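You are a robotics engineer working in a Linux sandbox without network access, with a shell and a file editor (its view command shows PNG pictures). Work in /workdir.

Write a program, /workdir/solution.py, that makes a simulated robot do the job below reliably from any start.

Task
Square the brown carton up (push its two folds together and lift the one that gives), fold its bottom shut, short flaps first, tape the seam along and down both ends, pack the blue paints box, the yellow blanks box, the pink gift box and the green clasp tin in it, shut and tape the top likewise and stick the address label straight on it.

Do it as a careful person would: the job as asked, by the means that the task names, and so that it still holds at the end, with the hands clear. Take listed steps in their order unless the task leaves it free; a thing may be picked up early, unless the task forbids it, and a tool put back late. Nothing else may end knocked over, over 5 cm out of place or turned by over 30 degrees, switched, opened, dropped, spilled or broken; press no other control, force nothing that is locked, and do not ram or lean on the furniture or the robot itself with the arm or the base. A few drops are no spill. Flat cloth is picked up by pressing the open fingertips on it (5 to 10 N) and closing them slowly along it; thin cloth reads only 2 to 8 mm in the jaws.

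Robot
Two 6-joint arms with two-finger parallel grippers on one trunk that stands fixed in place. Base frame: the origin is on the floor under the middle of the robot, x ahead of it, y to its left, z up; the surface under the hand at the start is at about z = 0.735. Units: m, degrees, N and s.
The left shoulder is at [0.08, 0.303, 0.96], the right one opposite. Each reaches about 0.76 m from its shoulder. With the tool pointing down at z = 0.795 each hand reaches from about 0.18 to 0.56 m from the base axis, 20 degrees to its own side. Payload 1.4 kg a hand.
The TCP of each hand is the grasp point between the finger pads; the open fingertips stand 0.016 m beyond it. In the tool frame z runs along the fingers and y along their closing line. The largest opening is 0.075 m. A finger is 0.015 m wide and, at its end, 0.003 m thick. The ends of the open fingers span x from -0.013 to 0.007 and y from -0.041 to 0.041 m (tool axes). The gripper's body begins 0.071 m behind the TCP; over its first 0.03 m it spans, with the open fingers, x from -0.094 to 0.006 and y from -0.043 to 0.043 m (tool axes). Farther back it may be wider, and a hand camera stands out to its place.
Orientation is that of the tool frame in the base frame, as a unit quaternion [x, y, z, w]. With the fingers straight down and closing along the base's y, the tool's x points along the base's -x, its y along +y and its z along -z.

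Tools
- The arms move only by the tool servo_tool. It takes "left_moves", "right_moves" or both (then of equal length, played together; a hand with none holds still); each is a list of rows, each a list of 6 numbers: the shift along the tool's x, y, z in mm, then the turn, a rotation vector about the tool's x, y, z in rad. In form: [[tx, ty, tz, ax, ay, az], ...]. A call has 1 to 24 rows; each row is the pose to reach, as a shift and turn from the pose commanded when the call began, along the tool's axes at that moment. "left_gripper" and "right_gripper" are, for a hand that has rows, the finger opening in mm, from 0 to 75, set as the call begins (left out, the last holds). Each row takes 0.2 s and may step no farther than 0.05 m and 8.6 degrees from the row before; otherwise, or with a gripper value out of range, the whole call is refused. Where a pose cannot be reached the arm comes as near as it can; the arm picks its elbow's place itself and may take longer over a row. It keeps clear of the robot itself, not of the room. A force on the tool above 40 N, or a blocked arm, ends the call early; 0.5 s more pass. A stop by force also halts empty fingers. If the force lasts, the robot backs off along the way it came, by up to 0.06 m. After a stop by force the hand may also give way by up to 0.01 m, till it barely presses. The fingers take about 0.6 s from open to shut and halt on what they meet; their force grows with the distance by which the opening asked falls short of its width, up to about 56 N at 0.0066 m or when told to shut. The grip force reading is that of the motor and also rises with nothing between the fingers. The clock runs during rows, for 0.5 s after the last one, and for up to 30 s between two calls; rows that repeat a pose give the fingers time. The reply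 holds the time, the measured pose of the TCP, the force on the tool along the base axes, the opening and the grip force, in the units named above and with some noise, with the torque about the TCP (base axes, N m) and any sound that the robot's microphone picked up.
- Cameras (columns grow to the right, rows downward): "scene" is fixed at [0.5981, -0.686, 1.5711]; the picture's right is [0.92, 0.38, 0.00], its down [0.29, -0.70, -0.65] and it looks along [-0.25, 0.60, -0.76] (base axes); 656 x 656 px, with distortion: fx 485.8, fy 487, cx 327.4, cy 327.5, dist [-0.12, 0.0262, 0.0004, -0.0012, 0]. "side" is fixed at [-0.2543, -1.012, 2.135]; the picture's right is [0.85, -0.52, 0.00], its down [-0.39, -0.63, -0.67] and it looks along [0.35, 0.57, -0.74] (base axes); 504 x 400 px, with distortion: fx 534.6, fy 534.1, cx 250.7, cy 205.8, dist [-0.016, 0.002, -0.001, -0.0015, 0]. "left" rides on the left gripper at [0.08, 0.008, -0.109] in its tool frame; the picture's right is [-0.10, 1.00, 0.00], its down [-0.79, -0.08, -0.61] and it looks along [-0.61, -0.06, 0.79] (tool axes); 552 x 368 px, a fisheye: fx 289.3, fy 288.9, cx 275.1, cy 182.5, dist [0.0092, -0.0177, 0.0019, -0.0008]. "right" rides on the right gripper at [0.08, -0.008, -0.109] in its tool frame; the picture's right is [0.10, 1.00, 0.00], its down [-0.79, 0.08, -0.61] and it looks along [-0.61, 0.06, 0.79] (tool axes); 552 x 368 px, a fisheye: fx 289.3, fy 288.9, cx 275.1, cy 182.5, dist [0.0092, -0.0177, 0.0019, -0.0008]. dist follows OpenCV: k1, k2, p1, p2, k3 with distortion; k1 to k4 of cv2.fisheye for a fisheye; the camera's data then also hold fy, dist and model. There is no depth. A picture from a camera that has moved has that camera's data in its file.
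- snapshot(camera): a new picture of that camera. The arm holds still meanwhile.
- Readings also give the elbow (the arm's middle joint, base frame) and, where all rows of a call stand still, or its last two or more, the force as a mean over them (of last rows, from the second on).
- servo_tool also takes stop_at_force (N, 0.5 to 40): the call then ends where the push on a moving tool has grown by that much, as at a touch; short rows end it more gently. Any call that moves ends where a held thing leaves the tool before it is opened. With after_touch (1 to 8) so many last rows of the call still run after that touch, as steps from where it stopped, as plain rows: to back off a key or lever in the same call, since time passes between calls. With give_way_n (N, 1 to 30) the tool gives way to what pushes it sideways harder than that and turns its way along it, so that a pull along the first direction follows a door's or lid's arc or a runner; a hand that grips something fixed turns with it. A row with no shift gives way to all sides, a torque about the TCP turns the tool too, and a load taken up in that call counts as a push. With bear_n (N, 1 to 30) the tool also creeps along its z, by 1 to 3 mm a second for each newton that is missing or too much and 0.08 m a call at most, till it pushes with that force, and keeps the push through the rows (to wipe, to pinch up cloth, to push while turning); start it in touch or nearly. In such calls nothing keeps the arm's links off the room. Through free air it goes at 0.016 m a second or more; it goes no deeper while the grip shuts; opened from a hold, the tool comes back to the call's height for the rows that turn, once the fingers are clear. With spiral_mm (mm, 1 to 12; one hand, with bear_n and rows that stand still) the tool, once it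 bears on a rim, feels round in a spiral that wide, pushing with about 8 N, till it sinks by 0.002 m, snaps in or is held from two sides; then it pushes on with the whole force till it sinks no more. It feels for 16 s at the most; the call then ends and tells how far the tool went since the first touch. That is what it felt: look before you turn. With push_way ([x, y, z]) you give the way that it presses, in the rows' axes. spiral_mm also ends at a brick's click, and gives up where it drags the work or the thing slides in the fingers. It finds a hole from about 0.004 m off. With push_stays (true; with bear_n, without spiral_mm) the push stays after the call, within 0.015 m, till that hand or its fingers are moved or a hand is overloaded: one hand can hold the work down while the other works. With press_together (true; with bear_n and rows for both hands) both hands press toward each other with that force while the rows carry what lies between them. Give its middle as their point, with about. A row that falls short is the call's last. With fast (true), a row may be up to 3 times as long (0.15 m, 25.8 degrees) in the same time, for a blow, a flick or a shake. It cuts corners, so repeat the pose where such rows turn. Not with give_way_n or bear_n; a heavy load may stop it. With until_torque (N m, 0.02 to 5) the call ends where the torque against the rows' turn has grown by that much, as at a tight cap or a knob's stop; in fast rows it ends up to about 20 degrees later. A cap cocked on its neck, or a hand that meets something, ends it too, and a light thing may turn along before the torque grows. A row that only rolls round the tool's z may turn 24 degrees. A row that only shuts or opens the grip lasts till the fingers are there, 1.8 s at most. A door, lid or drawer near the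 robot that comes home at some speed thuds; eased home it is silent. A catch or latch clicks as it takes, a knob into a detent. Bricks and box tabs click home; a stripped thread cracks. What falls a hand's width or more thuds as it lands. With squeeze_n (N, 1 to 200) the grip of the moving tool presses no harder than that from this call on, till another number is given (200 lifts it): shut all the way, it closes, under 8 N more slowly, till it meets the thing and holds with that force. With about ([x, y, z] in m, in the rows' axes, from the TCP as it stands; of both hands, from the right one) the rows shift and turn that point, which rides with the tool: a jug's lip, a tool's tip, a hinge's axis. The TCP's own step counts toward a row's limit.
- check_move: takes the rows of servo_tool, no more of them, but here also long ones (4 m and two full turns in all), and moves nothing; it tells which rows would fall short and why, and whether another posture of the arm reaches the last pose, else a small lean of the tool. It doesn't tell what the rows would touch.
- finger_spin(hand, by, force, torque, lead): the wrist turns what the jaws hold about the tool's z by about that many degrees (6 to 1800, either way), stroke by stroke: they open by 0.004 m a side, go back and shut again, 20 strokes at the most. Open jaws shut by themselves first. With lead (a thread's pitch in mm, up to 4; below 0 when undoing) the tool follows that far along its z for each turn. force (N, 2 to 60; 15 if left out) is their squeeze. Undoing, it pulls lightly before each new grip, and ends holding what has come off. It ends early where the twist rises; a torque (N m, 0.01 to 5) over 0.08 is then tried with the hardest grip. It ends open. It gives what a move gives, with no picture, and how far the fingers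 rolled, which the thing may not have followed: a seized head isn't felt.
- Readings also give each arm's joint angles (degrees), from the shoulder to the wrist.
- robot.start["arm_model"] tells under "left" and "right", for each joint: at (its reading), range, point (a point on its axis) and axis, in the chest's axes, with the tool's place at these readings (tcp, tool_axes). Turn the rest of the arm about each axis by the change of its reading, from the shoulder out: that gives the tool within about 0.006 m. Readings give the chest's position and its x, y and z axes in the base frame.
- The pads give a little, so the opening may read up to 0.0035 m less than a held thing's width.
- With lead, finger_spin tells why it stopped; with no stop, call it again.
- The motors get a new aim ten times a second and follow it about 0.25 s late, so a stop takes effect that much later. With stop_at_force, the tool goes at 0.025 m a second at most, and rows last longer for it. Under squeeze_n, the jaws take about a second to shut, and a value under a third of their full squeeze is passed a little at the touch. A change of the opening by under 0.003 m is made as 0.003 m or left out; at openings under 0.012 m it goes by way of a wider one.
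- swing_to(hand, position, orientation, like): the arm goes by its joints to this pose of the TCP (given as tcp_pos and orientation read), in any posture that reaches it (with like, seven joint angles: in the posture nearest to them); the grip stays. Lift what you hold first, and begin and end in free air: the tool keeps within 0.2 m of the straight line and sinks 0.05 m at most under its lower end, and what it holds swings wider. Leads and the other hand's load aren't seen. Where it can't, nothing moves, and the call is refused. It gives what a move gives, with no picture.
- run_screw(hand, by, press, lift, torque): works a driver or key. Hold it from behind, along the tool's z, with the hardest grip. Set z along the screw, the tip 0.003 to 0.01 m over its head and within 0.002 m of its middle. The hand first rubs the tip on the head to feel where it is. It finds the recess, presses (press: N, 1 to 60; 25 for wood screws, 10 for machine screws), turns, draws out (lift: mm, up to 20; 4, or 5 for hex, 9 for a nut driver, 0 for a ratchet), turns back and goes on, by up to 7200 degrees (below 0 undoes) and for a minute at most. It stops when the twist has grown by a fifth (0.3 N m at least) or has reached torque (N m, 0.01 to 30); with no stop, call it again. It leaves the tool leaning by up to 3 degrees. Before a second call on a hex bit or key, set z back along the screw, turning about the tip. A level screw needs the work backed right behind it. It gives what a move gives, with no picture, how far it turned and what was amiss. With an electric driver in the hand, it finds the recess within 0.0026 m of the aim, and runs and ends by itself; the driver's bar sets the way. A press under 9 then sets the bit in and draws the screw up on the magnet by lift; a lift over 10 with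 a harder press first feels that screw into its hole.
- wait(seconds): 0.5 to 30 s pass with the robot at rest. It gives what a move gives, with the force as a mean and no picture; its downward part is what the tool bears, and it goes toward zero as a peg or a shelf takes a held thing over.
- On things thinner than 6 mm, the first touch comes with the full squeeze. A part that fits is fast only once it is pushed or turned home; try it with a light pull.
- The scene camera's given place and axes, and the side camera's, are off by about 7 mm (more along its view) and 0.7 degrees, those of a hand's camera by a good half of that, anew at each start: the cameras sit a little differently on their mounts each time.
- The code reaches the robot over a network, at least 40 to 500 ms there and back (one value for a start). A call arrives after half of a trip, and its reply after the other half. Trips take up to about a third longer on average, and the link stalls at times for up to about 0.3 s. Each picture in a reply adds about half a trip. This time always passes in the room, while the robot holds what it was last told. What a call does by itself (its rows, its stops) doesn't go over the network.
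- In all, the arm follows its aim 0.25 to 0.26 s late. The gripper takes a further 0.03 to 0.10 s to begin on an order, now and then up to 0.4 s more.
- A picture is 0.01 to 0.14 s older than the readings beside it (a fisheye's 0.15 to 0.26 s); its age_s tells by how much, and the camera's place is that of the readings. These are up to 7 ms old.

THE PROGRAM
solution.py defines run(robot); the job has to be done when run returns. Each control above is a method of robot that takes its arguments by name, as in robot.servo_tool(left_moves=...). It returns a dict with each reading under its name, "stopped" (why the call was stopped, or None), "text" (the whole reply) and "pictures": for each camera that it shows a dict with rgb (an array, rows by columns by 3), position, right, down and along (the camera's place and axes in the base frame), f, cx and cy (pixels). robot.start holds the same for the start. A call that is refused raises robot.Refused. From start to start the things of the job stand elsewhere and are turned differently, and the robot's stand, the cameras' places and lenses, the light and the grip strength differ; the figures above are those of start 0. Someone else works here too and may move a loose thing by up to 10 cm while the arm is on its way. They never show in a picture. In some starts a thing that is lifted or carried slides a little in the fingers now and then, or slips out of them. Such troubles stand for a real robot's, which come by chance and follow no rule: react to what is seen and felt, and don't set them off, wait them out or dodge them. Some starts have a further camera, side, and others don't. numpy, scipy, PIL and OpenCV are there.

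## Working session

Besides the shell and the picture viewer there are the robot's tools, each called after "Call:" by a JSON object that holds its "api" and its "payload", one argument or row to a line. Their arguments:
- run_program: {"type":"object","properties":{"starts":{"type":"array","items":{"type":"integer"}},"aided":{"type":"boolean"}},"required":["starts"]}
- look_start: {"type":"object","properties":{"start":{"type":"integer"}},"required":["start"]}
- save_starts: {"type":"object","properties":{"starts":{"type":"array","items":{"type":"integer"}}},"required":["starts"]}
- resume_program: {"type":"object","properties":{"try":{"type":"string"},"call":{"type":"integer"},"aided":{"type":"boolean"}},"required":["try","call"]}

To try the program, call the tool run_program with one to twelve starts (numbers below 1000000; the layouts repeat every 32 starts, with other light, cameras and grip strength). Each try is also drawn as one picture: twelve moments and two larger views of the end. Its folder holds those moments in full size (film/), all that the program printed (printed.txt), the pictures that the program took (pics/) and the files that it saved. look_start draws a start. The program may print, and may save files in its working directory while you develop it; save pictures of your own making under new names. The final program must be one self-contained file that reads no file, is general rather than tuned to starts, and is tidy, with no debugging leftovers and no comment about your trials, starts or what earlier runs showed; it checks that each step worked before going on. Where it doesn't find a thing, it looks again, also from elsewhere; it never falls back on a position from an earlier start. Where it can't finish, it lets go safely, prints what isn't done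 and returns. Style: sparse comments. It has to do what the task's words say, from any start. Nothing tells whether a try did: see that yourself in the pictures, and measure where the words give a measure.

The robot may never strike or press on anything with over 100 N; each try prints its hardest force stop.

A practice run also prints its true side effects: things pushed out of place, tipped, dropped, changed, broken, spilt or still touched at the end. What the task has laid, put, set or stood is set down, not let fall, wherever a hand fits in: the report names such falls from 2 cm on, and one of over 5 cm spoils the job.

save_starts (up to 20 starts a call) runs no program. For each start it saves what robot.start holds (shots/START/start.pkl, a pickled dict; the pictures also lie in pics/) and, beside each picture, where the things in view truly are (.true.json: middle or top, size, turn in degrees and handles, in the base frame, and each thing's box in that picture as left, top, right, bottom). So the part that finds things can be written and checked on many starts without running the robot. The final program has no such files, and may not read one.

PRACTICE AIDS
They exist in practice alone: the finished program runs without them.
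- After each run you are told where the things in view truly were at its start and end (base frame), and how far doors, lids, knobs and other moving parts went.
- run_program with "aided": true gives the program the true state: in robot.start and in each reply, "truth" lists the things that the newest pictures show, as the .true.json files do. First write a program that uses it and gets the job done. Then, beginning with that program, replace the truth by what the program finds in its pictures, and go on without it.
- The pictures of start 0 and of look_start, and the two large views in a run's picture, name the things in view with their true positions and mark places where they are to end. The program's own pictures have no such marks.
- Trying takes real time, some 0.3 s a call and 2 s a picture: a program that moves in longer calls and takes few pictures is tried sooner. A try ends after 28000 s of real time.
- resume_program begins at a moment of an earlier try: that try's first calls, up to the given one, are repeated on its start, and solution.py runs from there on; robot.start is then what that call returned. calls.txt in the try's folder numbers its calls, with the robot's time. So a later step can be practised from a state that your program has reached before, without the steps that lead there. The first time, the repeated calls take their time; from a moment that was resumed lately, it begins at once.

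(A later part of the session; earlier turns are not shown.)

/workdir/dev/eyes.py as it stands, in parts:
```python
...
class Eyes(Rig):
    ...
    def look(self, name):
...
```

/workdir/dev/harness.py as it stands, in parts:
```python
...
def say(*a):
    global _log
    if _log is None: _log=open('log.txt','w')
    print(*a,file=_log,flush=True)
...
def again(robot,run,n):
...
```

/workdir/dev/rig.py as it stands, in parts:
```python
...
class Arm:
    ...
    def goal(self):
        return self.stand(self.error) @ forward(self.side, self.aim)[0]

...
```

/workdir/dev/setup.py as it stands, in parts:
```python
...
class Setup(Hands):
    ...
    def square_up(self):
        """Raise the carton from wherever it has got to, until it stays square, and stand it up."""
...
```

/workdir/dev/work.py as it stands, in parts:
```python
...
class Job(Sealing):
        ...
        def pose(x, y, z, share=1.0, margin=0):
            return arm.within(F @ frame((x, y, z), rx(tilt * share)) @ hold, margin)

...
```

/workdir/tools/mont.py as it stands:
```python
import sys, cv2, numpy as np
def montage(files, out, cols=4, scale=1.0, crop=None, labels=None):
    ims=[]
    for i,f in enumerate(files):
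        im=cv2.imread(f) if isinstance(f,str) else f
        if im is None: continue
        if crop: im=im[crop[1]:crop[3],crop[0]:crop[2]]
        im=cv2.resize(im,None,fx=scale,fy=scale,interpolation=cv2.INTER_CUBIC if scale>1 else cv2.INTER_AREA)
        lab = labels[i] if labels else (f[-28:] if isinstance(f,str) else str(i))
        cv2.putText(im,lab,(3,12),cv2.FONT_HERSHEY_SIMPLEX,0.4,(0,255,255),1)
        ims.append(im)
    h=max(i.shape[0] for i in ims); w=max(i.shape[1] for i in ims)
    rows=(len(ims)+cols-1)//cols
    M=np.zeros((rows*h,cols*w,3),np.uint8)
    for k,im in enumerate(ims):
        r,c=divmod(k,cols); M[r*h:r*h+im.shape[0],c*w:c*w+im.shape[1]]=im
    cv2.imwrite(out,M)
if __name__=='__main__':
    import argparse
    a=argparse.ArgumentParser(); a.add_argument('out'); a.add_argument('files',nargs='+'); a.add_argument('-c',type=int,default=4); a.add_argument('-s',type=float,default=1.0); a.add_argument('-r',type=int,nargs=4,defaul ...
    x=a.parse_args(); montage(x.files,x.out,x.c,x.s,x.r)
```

```bash
cd /workdir && cat tools/dry.py tools/oracle_more.py
```

```text
"""kinematic dry run with ideal tracking and an oracle for the eyes: dry.py module Class 'statements' [layouts]"""
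import sys,os,importlib; sys.path.insert(0,'/workdir/dev'); os.makedirs('/tmp/dry',exist_ok=True); os.chdir('/tmp/dry')
from vt import *
import harness,traceback
M=importlib.import_module(sys.argv[1]); globals().update({k:v for k,v in vars(M).items() if not k.startswith('__')})
LAY=pickle.load(open('/workdir/dev/layouts.pkl','rb'))
class Dry:
    class Refused(Exception): pass
    def __init__(s,n): s.start=start(n); s.n=0; s.rows=0; s.w={}; s.low={}
    def reading(s):
        r=dict(stopped=None,text='heard: rip, snap')
        for a in s.g.arms:
            q=a.aim; T=forward(a.side,q)[0]; n=a.name
            r.update({n+'_tcp_pos':T[:3,3],n+'_orientation':Rot.from_matrix(T[:3,:3]).as_quat(),n+'_joint angles':[-a.side*q[0],q[1],0,q[2],q[3],90+a.side*q[4],-a.side*q[5]],n+'_grip_width':s.w.get(n,.07),n+'_ft_force':(0,0,0)})
        return r
    def servo_tool(s,**k):
        s.n+=1; s.rows+=2.5+max(len(k.get(n+'_moves',())) for n in ('left','right'))
        who='/'.join([x.name for x in traceback.extract_stack() if x.name not in ('<module>','attempt','send','move','travel','settle','bear','grip','servo_tool','call','<genexpr>','<listcomp>')][-1:])
        for a in s.g.arms:
            if a.name+'_gripper' in k: s.w[a.name]=max(k[a.name+'_gripper']/1000,s.g.expect)
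            if a.name+'_moves' in k:
                b=a.balls(); fixed=[x for n in ('wall','board','label') for x in s.g.space[n]]
                for what,gap,lim in (('fixed',clearance(fixed,b),0.004),('trunk',clearance(Space().boxes(),b),-.012),('arm',arm_gap(b,s.g.other(a).balls()),-.01),('room',a.room(a.goal)/1000,-.001)):
                    if gap<lim: key=f'{who}:{a.name[0]}:{what}'; s.low[key]=min(s.low.get(key,1),round(gap*1000)); os.environ.get('V') and what in os.environ['V'] and print('   ',key,round(gap*1000),a.aim.round(0),(lambda bx:(lambda d:(d.argmin()-len(b),b[d.argmin()]))(box_gaps(b[:,:3],*stacked(bx))-b[:,3]))(fixed if what=='fixed' else Space().boxes()))
        return s.reading()
    def wait(s,**k): return s.reading()
    def peek(s): return ''
    def gun(s,*a): return ''
class Oracle(getattr(M,sys.argv[2])):
    expect=.002
    def look(s,name): return None
    def overview(s): return [None]
    def refit(s,name,pics,x,shift): return x
    def note_down(s,name,x,*a): return True
    def search(s,*a): pass
    def check_on(s,*a): pass
    def withdraw(s,arms): s.robot.low['FAIL '+' '.join(traceback.format_exc().split('\n')[-2].split()[1:])+'@'+'/'.join(f.name for f in traceback.extract_tb(sys.exc_info()[2])[1:3])]=1
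    def take(s,arm,name,hold):
        s.expect=M.GRIP_WIDTH[name]-.001
        try: super().take(arm,name,hold)
        finally: s.expect=.002
    def watch(s,shape,x,*a,**k): return np.array(x,float)
    def see_tube(s):
        x=np.r_[s.seen['flat'],0,M.OPEN]; s.space['flat']=carton_bulk(tube(x),OPEN,OPEN); s.stand_aside(filling(s.space['flat'])[:,:3],s.arms); return x
    def __getattr__(s,n): raise AttributeError(n)
exec(open('/workdir/tools/oracle_more.py').read())
for n in map(int,sys.argv[4:]) if sys.argv[4:] else range(32):
    d=Dry(n); g=d.g=Oracle(d); seen,space,g.near,g.right,g.left=LAY[n]; g.seen=dict(seen); g.space.update(space); t=time.time(); err=''
    for a in g.arms: a.error=a.error*0; a.aim=vec(0,-12,101,78,0,0)
    for a in g.arms: a.note(d.reading()); a.rebase()
    try: exec(sys.argv[3])
    except Exception: err=traceback.format_exc()[-(700 if sys.argv[4:] else 0):] if sys.argv[4:] else 'EXC '+traceback.format_exc().split('\n')[-2]+'@'+'/'.join(f.name for f in traceback.extract_tb(sys.exc_info()[2])[2:5])
    print(n,'%ds/%ds'%(d.rows*.2,time.time()-t),*[f'{k}={v}' for k,v in d.low.items()],err,flush=True)
def _tube(s):
    x=np.r_[s.seen['flat'],0 if getattr(s.__dict__.get('robot'),'raised',0) else -88,M.OPEN]; s.robot.raised=1
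    s.space['flat']=carton_bulk(tube(x),OPEN,OPEN); s.stand_aside(filling(s.space['flat'])[:,:3],s.arms); return x
Oracle.see_tube=_tube
def _flaps(s):
    s.stand_aside(filling(s.space['carton'])[:,:3],s.arms); return min(s.upper[2:])>80
Oracle.held_shut=lambda s:True
Oracle.see_flaps=_flaps
def _posture(s):
    k=s.robot.__dict__.setdefault('posture',[180,-90,0]); roll=k.pop(0); x=np.r_[s.box[:2,3],heading(s.box[:3,0])]
    if roll==-90: x[:2]+=(rz(x[2])@vec(0,-.006,0))[:2]
    s.stand_aside(filling(s.space['carton'])[:,:3],s.arms)
    s.place_carton(planar(x)@frame(M.POSTURES[roll]*UP,rx(roll)),OPEN,SHUT); return roll,x
Oracle.see_posture=_posture
Oracle.push_folds=lambda s,C:s.bear({a:-2*UP for a in s.arms})
Arm.pressing=property(lambda a:a.push*2)
_plain=Oracle.peer
Arm.touch=property(lambda a:at(a.pose,a.contact)+(a.push*(1,1,0)*.004 if a.held=='gun' and np.linalg.norm(a.push)>3 else 0))
Oracle.taped=lambda s,stop:True
Oracle.see_label=lambda s:None
Dry.swing_to=lambda s,**k:s.reading()
Oracle.lies_inside=lambda s,n:True
M.from_above=lambda *a:(np.zeros(1),np.ones(1))

M.seek=lambda pics,shape,x,*a:x
M.likeness=lambda pics,shape,x:-abs(x[3])
class _Fit:
    def __init__(s,pics,shape,x,*a): s.x,s.support,s.count,s.shown=x,1,100,1
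M.Fit=_Fit
```

```bash
cd /workdir && cat > solution.py <<'E'
import sys; sys.path.insert(0,'/workdir/dev')
from work import *
from harness import *
@guarded
def run(robot):
    g=again(robot,'099_start238',181)
    route=g.route
    def r2(arm,end,balls,other):
        k=route(arm,end,balls,other); say('route',arm.name,k and np.array(k).round(0)); return k
    g.route=r2
    try: g.square_up()
    except Failure as e:
        say('fail',e); say(g.robot.last['text'])
        say('R',g.R.motor,g.R.aim,g.R.pose[:3,3],g.R.goal[:3,3])
        g.look('scene'); g.look('side'); g.look('right')
E
cat dev/eyes.py
```

```text
from things import *
import itertools
from scipy.optimize import least_squares
from harness import say, traceback, keep, Spy  #dbg

CAMERA_SPREAD = vec(7, 7, 12, 0.7, 0.7, 0.7)
TRUNK = np.array([(x, y, 0.92, 0.075) for x in (-0.04, 0.05) for y in np.linspace(-0.36, 0.36, 13)]
                 + [(0, 0, z, 0.05) for z in np.arange(1, 1.7, 0.05)])
TABLE_TOP = grid(np.linspace(0.25, 0.7, 10), np.linspace(-0.5, 0.5, 21), TABLE).reshape(-1, 3)
# For each thing: the tint, height and size of the patch to look for, and by how many degrees it can be turned unnoticed.
SIGNS = {tint: (tint, size[2] / 2, 0.018, 0 if size[0] == size[1] else 180) for tint, size in GOODS.items()}
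SIGNS.update(flat=('card', 0.01, 0.08, 360), gun=('red', 0.054, 0.025, 360), label=('white', LABEL_HIGH, 0.025, 360))
WORDS = {'flat': 'carton', 'gun': 'tape gun', 'label': 'address label', 'blue': 'blue paints box', 'yellow': 'yellow blanks box',
         'pink': 'pink gift box', 'green': 'green clasp tin'}


def loose(x):
    return frame((x[0], x[1], TABLE + x[3]), rz(x[2]) @ rx(x[4]) @ ry(x[5]))


def loose_numbers(T):
    yaw, a, b = Rot.from_matrix(T[:3, :3]).as_euler('ZXY', degrees=True)
    return vec(T[0, 3], T[1, 3], yaw, T[2, 3] - TABLE, a, b)


def from_above(pics, tint, points):
    """The mean match of a tint at each of these points, and whether any picture shows it."""
    flat = points.reshape(-1, 3)
    shown = np.array([pic.shows(flat) for pic in pics])
    match = sum(sample(pic.tint(tint), pic.pixel(flat)) * s for pic, s in zip(pics, shown)) / shown.sum(0).clip(1)
    return match.reshape(points.shape[:2]), shown.any(0).reshape(points.shape[:2])


class Eyes(Rig):
    """The rig with its cameras, and where they last saw each thing as x, y and yaw."""

    def __init__(self, robot):
        super().__init__(robot)
        pictures = robot.start['pictures']
        self.fixed = {name: View(pictures[name]).T for name in ('scene', 'side') if name in pictures}
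        self.askew, self.watching = {name: np.zeros(6) for name in self.fixed}, ['scene']
        self.mounts = {arm: inv(arm.read) @ View(pictures[arm.name]).T for arm in self.arms}
        self.casts, self.seen, self.home = {}, {}, {}
        self.near, self.right, self.left = 0.2, -0.7, 0.7

    def bulk(self, arm, q):
        joints = forward(arm.side, q)[1]
        return np.vstack([arm.shape()(q), np.c_[np.linspace(joints[0], joints[2], 8), np.full(8, 0.04)]]) + (0, 0, 0, 0.012)

    def look(self, name):
        data = self.call('snapshot', camera=name)['pictures'][name]
        own = next((arm for arm in self.arms if arm.name == name), None)
        blind = [self.bulk(arm, arm.link(arm.motor, arm.way)) for arm in self.arms if arm is not own] + [TRUNK]
        if own:
            blind.append(placed(own.pose, np.vstack([hand_balls(own.width)[:30], own.cargo])) + (0, 0, 0, 0.002))
            T = own.pose @ self.mounts[own] @ twist(own.error[19:] * MM_DEG)
        else:
            T = self.fixed[name] @ twist(self.askew[name] * MM_DEG)
        pic = Picture(data, T, np.vstack(blind), self.casts.get(name))
        self.casts[name] = pic.cast
        self.robot.saw(name, pic)  #dbg
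        return pic

    def overview(self):
        """A picture from each of the fixed cameras that are known to agree."""
        return [self.look(name) for name in self.watching]

    def stand_aside(self, points, arms):
        """Draw these arms back to where they hide least of the points from the fixed cameras."""
        goals = {}
        for arm in arms:
            def cost(q):
                balls = self.bulk(arm, q)
                hidden = sum(behind(T[:3, 3], points, balls).mean() * share for T, share in zip(self.fixed.values(), (1, 0.4)))
                return hidden + 3e-4 * abs(q[0] - arm.aim[0]) + 10 * (self.space.ruler()(balls[:-9]) < 0.01)

            q = min((vec(arm.side * h, -12, 101, 78, 0, 0) for h in (0, 30, 60, 90, 110)), key=cost)
            if np.abs(q - arm.aim).max() > 5:
                goals[arm] = arm.stand(arm.error) @ forward(arm.side, q)[0]
        if goals:
            self.travel(goals)

    def roomy(self, arm, width=None, without=()):
        """A test of whether a pose is in reach by so many degrees and free by so many metres."""
        ruler, balls, other = self.space.ruler(without, TABLE - 1), arm.shape(width), self.other(arm).balls()

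        def test(T, room, gap):
            if arm.room(T) < room:
                return False
            spheres = balls(arm.angles(T))
            return min(ruler(spheres), arm_gap(spheres, other)) > gap and (spheres[:, 2] - spheres[:, 3]).min() > TABLE
        return test

    def find(self, name, pics, lie=FLAT):
        """Search all the table for a thing."""
        tint, high, size, period = SIGNS[name]
        if lie is not FLAT:
            high, period = at(lie, BULK[name][0][0])[2], period or 180
        points = grid(np.arange(self.near, self.near + 0.6, 0.01), np.arange(self.right, self.left, 0.01), TABLE + high)

        def blurred(tint, by):
            return cv2.GaussianBlur(from_above(pics, tint, points)[0], (0, 0), by * size / 0.01)

        score = blurred(tint, 1) * blurred('dark', 2) if name == 'label' else blurred(tint, 1) - blurred(tint, 2)
        peaks = np.nonzero((score == cv2.dilate(score, np.ones((7, 7)))) & (score > 0.3 * score.max()) & (score > 0.01))
        shape, fits = SHAPES[name].posed(lambda x: planar(x) @ lie), []
        for p in points[peaks][np.argsort(-score[peaks])[:3]]:
            for first in (0, 180)[:1 + (period > 180)]:
                x = seek(pics, shape, vec(p[0], p[1], first), 0.025 + size / 2, range(-90, 90, 12) if period else (0,))
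                fits += [self.refit(name, pics, x + (0, 0, flip), 0.012, lie) for flip in (0, 180)[:1 + (name == 'flat')]]
        return max(fits, key=lambda fit: fit.count * fit.support, default=None)

    def refit(self, name, pics, x, shift, lie=FLAT):
        shape, turns = SHAPES[name].posed(lambda x: planar(x) @ lie), SIGNS[name][3] > 0 or lie is not FLAT
        if 'carton' in self.space:
            pics = [pic.screened(filling(self.space['carton'])) for pic in pics]
        fit = Fit(pics, shape, seek(pics, shape, x, shift, (-8, -4, 0, 4, 8) if turns else (0,)), (0.02, 0.02, 10 * turns))
        fit.lie = lie
        return fit

    def viewpoints(self, arm, target, count):
        """Poses as unlike each other as may be from which a hand's camera sees the target."""
        chance, roomy, poses = np.random.default_rng(1), self.roomy(arm), []
        for _ in range(1500):
            R = rz(chance.uniform(-130, 130)) @ ry(chance.uniform(-60, 15)) @ rx(chance.uniform(-35, 35)) @ DOWN
            eye = target - R @ unit((-0.4, 0, 0.92)) * chance.uniform(0.24, 0.34)
            T = frame(eye - R @ self.mounts[arm][:3, 3], R)
            if eye[2] - target[2] > 0.19 and roomy(T, 8, 0.025):
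                poses.append(T)
        angles = np.array([arm.angles(T) for T in poses]) * (1, 1, 1, 1, 1, 0.5)
        chosen = [int(np.argmin(np.abs(angles - angles.mean(0)).sum(1)))] if poses else []
        while 0 < len(chosen) < min(count, len(poses)):
            chosen.append(int(cdist(angles, angles[chosen]).min(1).argmax()))
        return [poses[i] for i in chosen]

    def sighting(self, name, arm=None):
        """Where a camera makes the flat carton appear, with the whitening for that."""
        pic, shape = self.look(name), SHAPES['flat'].posed(loose)
        x = seek([pic], shape, np.r_[self.seen['flat'], 0, 0, 0], 0.06, range(-9, 10, 3))
        x = x if arm else seek([pic], shape, x, 0.025, (-3, 0, 3))
        fit = Fit([pic], shape, x, (0.03, 0.03, 5, 0.02, 4, 4), (14, 9, 6, 4, 3, 2.5) if arm else (6, 4, 3, 2.5))
        say('  sighting', name, fit.x, round(fit.support, 2), fit.count)  #dbg
        if fit.support < 0.55 or fit.count < (50 if arm else 30):
            return []
        floor = vec(1e-3, 1e-3, 0.25, 1e-3, 0.3, 0.3) * (1 if arm else 0.5)
        white = np.linalg.inv(np.linalg.cholesky(np.linalg.inv(fit.sureness + 1e-6 * np.eye(6)) + np.diag(floor ** 2)))
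        return [(name, pic.T, (arm.motor, arm.way) if arm else None, fit.x, white)]

    def adjust(self, sightings):
        """Settle the errors of arms and cameras so that all sightings agree on the flat carton."""
        arms, cameras = {arm.name: arm for arm in self.arms}, len(self.fixed)
        means, spreads = np.r_[ERROR_MEAN, ERROR_MEAN, np.zeros(6 * cameras)], np.r_[ERROR_SPREAD, ERROR_SPREAD, np.tile(CAMERA_SPREAD, cameras)]

        def errors(z):
            return dict(zip([*arms, *self.fixed], np.split(means + z[3:] * spreads, np.cumsum([len(ERROR_MEAN)] * 2 + [6]))))

        def misses(z):
            e, carton, out = errors(z), planar(z[:3]), [z[3:]]
            for name, assumed, joints, x, white in sightings:
                if joints:
                    T = arms[name].hand(*joints, e[name]) @ self.mounts[arms[name]] @ twist(e[name][19:] * MM_DEG)
                else:
                    T = self.fixed[name] @ twist(e[name] * MM_DEG)
                d = loose_numbers(assumed @ inv(T) @ carton) - x
                d = white @ np.r_[d[:2], wrap(d[2]), d[3:]]
                out.append(d / (1 + d @ d / 30) ** 0.25)
            return np.concatenate(out)

        z = least_squares(misses, np.r_[self.seen['flat'], np.zeros(len(spreads))], x_scale='jac', max_nfev=12).x
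        say('  adjusted', z[:3], 'misses', np.linalg.norm(misses(z)[len(spreads):].reshape(-1, 6), axis=1).round(1), 'prior', (z[3:] ** 2).sum().round())  #dbg
        self.seen['flat'], self.space['flat'] = z[:3], bulk_of('flat', z[:3])
        self.askew, self.watching = errors(z), [sighting[0] for sighting in sightings if sighting[0] in self.fixed]
        for arm in self.arms:
            arm.error = self.askew.pop(arm.name)
            arm.aim = arm.link(arm.motor, arm.way)

    def measure_table(self, pics):
        """Find the table's edges, and fence off the wall at its left end."""
        xs, ys = np.arange(0.1, 0.95, 0.005), np.arange(-0.8, 0.8, 0.005)
        table, shown = from_above(pics, 'table', grid(xs, ys, TABLE))

        def extent(values, axis):
            bare = (table.sum(axis) > 0.3 * shown.sum(axis)) & (shown.sum(axis) > 12)
            return values[cv2.morphologyEx(bare.astype(np.uint8), cv2.MORPH_OPEN, np.ones((5, 1))).ravel() > 0][[0, -1]]

        self.near, (self.right, self.left) = extent(xs, 1)[0], extent(ys, 0)
        if self.near < 0.17:
            # The floor has the table's colour, but not its brightness.
            points = grid(xs[12:64], ys[60:-60], TABLE)
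            greys = [np.log(sample(pic.grey, pic.pixel(points))) for pic in pics]
            self.near = xs[13 + sum(np.abs(grey[3:] - grey[:-3]).clip(0, 0.15).sum(1) for grey in greys).argmax()]
        self.space['wall'] = [(frame((0.5, self.left + 0.1, 1)), (1, 0.1, 1))]

    def fence_board(self, pic):
        """Fence off the board at the back of the table, whose foot lies just before its lowest row of drawings."""
        points = grid(np.arange(self.near + 0.3, 0.95, 0.005), np.arange(-0.4, 0.4, 0.005), TABLE)
        prints = points[from_above([pic], 'card', points)[0] > 0.3]
        known, rays = stacked([box for name, x in self.seen.items() for box in bulk_of(name, x)]), pic.T[:3, 3] - prints
        for high in (0, 0.03, 0.06):
            free = box_gaps(prints + rays * high / rays[:, 2:], *known) > 0.018
            prints, rays = prints[free], rays[free]
        prints = prints[(cdist(prints, prints) < 0.012).sum(1) > 9]
        board, half = frame((self.near + 0.42, 0, TABLE)), 0.4
        if len(prints) > 60:
            first = prints[np.argsort(prints[:, 0])[:len(prints) // 2]].mean(0)
            R = max((rz(a) for a in range(-16, 17, 2)), key=lambda R: ((prints - first) @ R)[:, 0].min())
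            depth, across, _ = (prints @ R).T
            row = across[depth < depth.min() + 0.04]
            board, half = frame(R @ (depth.min() - 0.025, (row.min() + row.max()) / 2, TABLE), R), max(0.23, 0.42 - np.ptp(row) / 2 - 0.03)
        self.space['board'] = [(board @ frame(R=ry(15)) @ frame((0.1, 0, 0.15)), (0.1, half, 0.17))]

    def note_down(self, name, fit, least=0.6, shown=0.55):
        """Keep what was seen of a thing if enough of its outline bears it out."""
        if fit is None or fit.support < least or fit.count < 25 or fit.shown < shown:
            say('  not', name, fit and (fit.x, round(fit.support, 2), fit.count, round(fit.shown, 2)))  #dbg
            return False
        self.seen[name], self.space[name] = vec(*fit.x[:2], wrap(fit.x[2])), bulk_of(name, fit.x, fit.lie)
        self.robot.judge(name, fit)  #dbg
        return True

    def peer(self, arm, target):
        """A picture from the hand's camera, taken from as nearly above the target as the arm can get."""
        roomy, best = self.roomy(arm), (-np.inf, None)
        facing = heading(target - (0.06, 0.3 * arm.side, 0))
        for yaw, pitch, off, far in itertools.product((0, -30, 30), (-15, 0, 15, 30), (15, 28, 42), (0.27, 0.34)):
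            R = down(facing + yaw, pitch)
            T = frame(target - R @ (ry(-off)[:, 2] * far + self.mounts[arm][:3, 3]), R)
            if roomy(T, 5, 0.03):
                best = max(best, (-abs(pitch + off) - abs(yaw) / 4 - 100 * far + min(off, 28), T), key=lambda b: b[0])
        if best[1] is None:
            return None
        self.travel({arm: best[1]})
        self.settle(arm, tolerance=1)
        return self.look(arm.name)

    def glances(self, pics, hints):
        """Pictures of the fixed cameras, together and singly, then also of the hands' from the hinted places and all round."""
        yield pics
        yield from ([pic] for pic in pics if len(pics) > 1)
        for x, y in hints[::-1] + [(self.near + x, y) for y in (0.35, 0.1, -0.15, -0.4) for x in (0.1, 0.3)]:
            arm = self.L if y > 0 else self.R
            pic = None if arm.held or arm.push.any() else self.peer(arm, vec(x, y, TABLE))
            if pic:
                yield [pic]
                self.stand_aside(vec(x, y, TABLE)[None], [arm])
                yield self.overview()

    def search(self, name, pics=None, lies=(FLAT,)):
        """Find a thing wherever it is, and tell in which of these ways it lies."""
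        hints = [self.seen[name][:2]] if name in self.seen else []
        for group in self.glances(pics or self.overview(), hints):
            fits = [fit for fit in (self.find(name, group, lie) for lie in lies) if fit]
            fit = max(fits, key=lambda fit: fit.count * fit.support ** 2 * (1 + 0.15 * (fit.lie is FLAT)), default=None)
            len(lies) > 1 and say('  lies', *['%.2f/%d' % (f.support, f.count) for f in fits])  #dbg
            if self.note_down(name, fit, *(0.7, 0.4) if name in GOODS and not group[0].fisheye else (0.58, 0.55)):
                return fit.lie
            if fit and fit.count > 5 and all(np.hypot(*(fit.x[:2] - hint)) > 0.05 for hint in hints):
                hints.append(fit.x[:2])
        raise Failure(f'the {WORDS[name]} cannot be found')

    def get_bearings(self):
        """Learn the errors of arms and cameras from views of the flat carton, then find everything."""
        self.space['unknown'] = [(frame((0.6, 0, TABLE)), (0.42, 1, 0.095)), (frame((0.75, 0, 1)), (0.13, 0.4, 0.1))]
        self.space['wall'] = [(frame((0.5, 0.6, 1)), (1, 0.1, 1))]
        self.stand_aside(TABLE_TOP, self.arms)
        fits = {name: self.find('flat', [self.look(name)]) for name in self.fixed}
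        self.watching = [max(fits, key=lambda name: fits[name].support * fits[name].shown + 0.2 * (name == 'scene') if fits[name] else 0)]
        self.search('flat')
        sightings = [sighting for name in self.fixed for sighting in self.sighting(name)]
        for arm in self.arms:
            for T in self.viewpoints(arm, vec(*self.seen['flat'][:2], TABLE), 9):
                self.travel({arm: T})
                self.settle(arm, tolerance=1)
                sightings += self.sighting(arm.name, arm)
            self.stand_aside(TABLE_TOP, [arm])
        before = self.seen['flat']
        self.search('flat')
        if np.abs((self.seen['flat'] - before) / (0.005, 0.005, 1.5)).max() > 1:
            raise Failure('the carton was moved')
        if any(sum(s[0] in names for s in sightings) < least for names, least in ((self.fixed, 1), (['left'], 3), (['right'], 3))):
            raise Failure('the cameras do not see the carton')
        self.adjust(sightings)
        pics = self.overview()
        self.measure_table(pics)
        for name in ('label', 'gun', *GOODS):
            self.search(name, pics)
        self.fence_board(pics[0])
        del self.space['unknown']
```

Call:
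{"api": "resume_program", "payload": {
  "try": "099_start238",
  "call": 181,
  "aided": true
}}

```text
start 238: the program ran to its end; ended at 388 s after 20 calls; force stops 1, the hardest at 40 N; side effects: none; picture: runs/100_start238/film.png
truly, at the start (base frame, m): blue paints box middle [0.406, 0.406, 0.754], turned -120.0 degrees; brown carton inside top [0.406, 0.082, 0.813], turned -100.0 degrees; yellow blanks box middle [0.3, 0.365, 0.752], turned -73.0 degrees; pink gift box middle [0.38, 0.259, 0.749], turned 30.0 degrees; green clasp tin middle [0.337, -0.492, 0.752], turned 91.0 degrees; address label middle [0.628, 0.213, 0.81], turned -99.0 degrees; brown carton back bottom flap middle [0.337, -0.058, 0.746], turned to 0.0 degrees (shut 90.0, open 0.0); brown carton right bottom flap middle [0.335, -0.093, 0.739], turned to -0.0 degrees (shut 90.0, open 0.0); brown carton back wall middle [0.424, -0.073, 0.746], turned to 178.0 degrees (shut 90.0, open 0.0); brown carton front bottom flap middle [0.362, 0.09, 0.737], turned to 0.0 degrees (shut 90.0, open 0.0); brown carton left bottom flap middle [0.372, 0.124, 0.743], turned to 0.0 degrees (shut 90.0, open 0.0); brown carton right wall middle [0.418, -0.108, 0.739], turned to 2.0 degrees (shut 90.0, open 0.0); brown carton left wall middle [0.456, 0.109, 0.743], turned to 2.0 degrees (shut 90.0, open 0.0); brown carton back top flap middle [0.512, -0.088, 0.746], turned to 0.0 degrees (shut 90.0, open 0.0); brown carton right top flap middle [0.502, -0.122, 0.739], turned to -0.0 degrees (shut 90.0, open 0.0); brown carton left top flap middle [0.539, 0.095, 0.743], turned to 0.0 degrees (shut 90.0, open 0.0)
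truly, at the end (base frame, m): blue paints box middle [0.406, 0.406, 0.754], turned -120.0 degrees; brown carton inside top [0.376, 0.042, 0.813], turned -69.0 degrees; yellow blanks box middle [0.3, 0.365, 0.752], turned -73.0 degrees; pink gift box middle [0.378, 0.279, 0.749], turned -3.0 degrees; green clasp tin middle [0.337, -0.492, 0.752], turned 91.0 degrees; address label middle [0.628, 0.213, 0.81], turned -99.0 degrees; brown carton left wall middle [0.405, 0.091, 0.743], turned to 2.0 degrees (shut 90.0, open 0.0); brown carton left bottom flap middle [0.326, 0.06, 0.743], turned to 0.0 degrees (shut 90.0, open 0.0); brown carton left top flap middle [0.484, 0.121, 0.743], turned to 0.0 degrees (shut 90.0, open 0.0); brown carton front bottom flap middle [0.335, 0.026, 0.737], turned to 0.1 degrees (shut 90.0, open 0.0); brown carton right top flap middle [0.564, -0.084, 0.739], turned to -0.0 degrees (shut 90.0, open 0.0); brown carton right wall middle [0.485, -0.115, 0.739], turned to 2.0 degrees (shut 90.0, open 0.0); brown carton front top flap middle [0.501, 0.09, 0.737], turned to 0.0 degrees (shut 90.0, open 0.0); brown carton back wall middle [0.472, -0.082, 0.746], turned to 178.0 degrees (shut 90.0, open 0.0); brown carton back top flap middle [0.555, -0.05, 0.746], turned to 0.0 degrees (shut 90.0, open 0.0); brown carton right bottom flap middle [0.406, -0.145, 0.739], turned to -0.0 degrees (shut 90.0, open 0.0)
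truly, parts that move: brown carton back bottom flap turns from 90 (shut) to 0 (open) degrees: 0 at the start, 0 to 0 on the way, 0 at the end; brown carton right bottom flap turns from 90 (shut) to 0 (open) degrees: -0 at the start, -0 to -0 on the way, -0 at the end; brown carton back wall turns from 90 (shut) to 0 (open) degrees: 178 at the start, 178 to 178 on the way, 178 at the end; brown carton front bottom flap turns from 90 (shut) to 0 (open) degrees: 0 at the start, 0 to 0.1 on the way, 0.1 at the end; brown carton left bottom flap turns from 90 (shut) to 0 (open) degrees: 0 at the start, 0 to 0 on the way, 0 at the end; brown carton right wall turns from 90 (shut) to 0 (open) degrees: 2 at the start, 2 to 2 on the way, 2 at the end; brown carton left wall turns from 90 (shut) to 0 (open) degrees: 2 at the start, 2 to 2 on the way, 2 at the end; brown carton back top flap turns from 90 (shut) to 0 (open) degrees: 0 at the start, 0 to 0 on the way, 0 at the end
```

```bash
cd /workdir && tail -42 runs/100_start238/log.txt | cut -c1-220; ls runs/100_start238/snaps | tail -6; python3 tools/mont.py /tmp/m.png runs/100_start238/snaps/0201_scene.png runs/100_start238/snaps/0202_side.png -c 2
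```

```text
186 saw flat [  0.432   0.    -10.024] 1.00/238 err None
route left [[  0. -12. 101.  78.   0.  -0.]
 [-16.  42.  88.  37. -12. -19.]]
route right [[-110.  -12.  101.   78.    0.    0.]
 [  21.   27.  113.   26.   11.   24.]]
route right [[  15.   40.   94.   33.   12.   18.]
 [-110.  -12.  101.   78.    0.   -0.]]
route left [[-22.  34. 105.  27. -10. -25.]
 [  0. -12. 101.  78.   0.  -0.]]
197 saw flat [ 0.441 -0.013 20.914] 0.95/234 err [-4.4 -0.8 -0.2]
route right [[-110.  -12.  101.   78.   -0.   -0.]
 [   1.   83.   23.   89.   36.  -25.]]
route left [[ -0. -12. 101.  78.   0.   0.]
 [ -1.  29. 129.   6. -35. -27.]]
  [198] servo_tool stopped in row 24 (right hand): the force on the tool passed its limit at 40 N (the readings are from after the stop); the commanded pose is now the measured one [] of 24
STOP stopped in row 24 (right hand): the force on the tool passed its limit at 40 N (the readings are from after the stop); the commanded pose is now the measured one
fail the force on the tool passed its limit at 40 N (the readings are from after the stop)
clock: 385.4
left_tcp_pos: [0.3594, 0.1862, 0.7872]
left_orientation: [-0.197, 0.926, -0.319, 0.028]
left_ft_force: [-0.5, -0.4, -2.5]
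left_moment: [-0.07, -0.04, 0.01]
left_grip_width: 0.0
left_grasp_force: 42.0
left_joint angles: [0.0, 28.5, 0.0, 129.2, 9.7, 54.4, 28.2]
left_elbow: [0.2059, 0.3001, 1.1919]
right_tcp_pos: [0.5815, -0.2511, 0.7888]
right_orientation: [-0.184, 0.928, 0.298, 0.128]
right_ft_force: [-15.1, -5.0, 12.7]
right_moment: [-0.1, -0.53, 0.0]
right_grip_width: 0.0074
right_grasp_force: 0.0
right_joint angles: [-4.2, 83.3, 0.0, 16.3, 74.4, 52.5, -24.5]
right_elbow: [0.341, -0.3199, 0.991]
left joints allow a turn about the tool's z of: [150.0, -90.0]
right joints allow a turn about the tool's z of: [0.0, -90.0]
chest position: [-0.0003, 0.0003, 0.9601]
chest axes: [[1.0, 0.0001, 0.0003], [-0.0001, 1.0, 0.0], [-0.0003, 0.0, 1.0]]
stops so far: 1, the hardest at 40 N
stopped in row 24 (right hand): the force on the tool passed its limit at 40 N (the readings are from after the stop); the commanded pose is now the measured one
R [ -4.2  83.3  16.3  74.4  37.5 -24.5] [ -4.401  84.439  16.653  78.632  36.896 -19.715] [ 0.574 -0.255  0.786] [ 0.574 -0.255  0.786]
real time 35
0199_scene.pkl
0199_scene.png
0200_side.pkl
0200_side.png
0201_right.pkl
0201_right.png[ WARN:0@0.021] global loadsave.cpp:275 findDecoder imread_('runs/100_start238/snaps/0201_scene.png'): can't open/read file: check file path/integrity
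[ WARN:0@0.021] global loadsave.cpp:275 findDecoder imread_('runs/100_start238/snaps/0202_side.png'): can't open/read file: check file path/integrity
Traceback (most recent call last):
  File "/workdir/tools/mont.py", line 21, in <module>
    x=a.parse_args(); montage(x.files,x.out,x.c,x.s,x.r)
                      ~~~~~~~^^^^^^^^^^^^^^^^^^^^^^^^^^^
  File "/workdir/tools/mont.py", line 12, in montage
    h=max(i.shape[0] for i in ims); w=max(i.shape[1] for i in ims)
ValueError: max() iterable argument is empty
```

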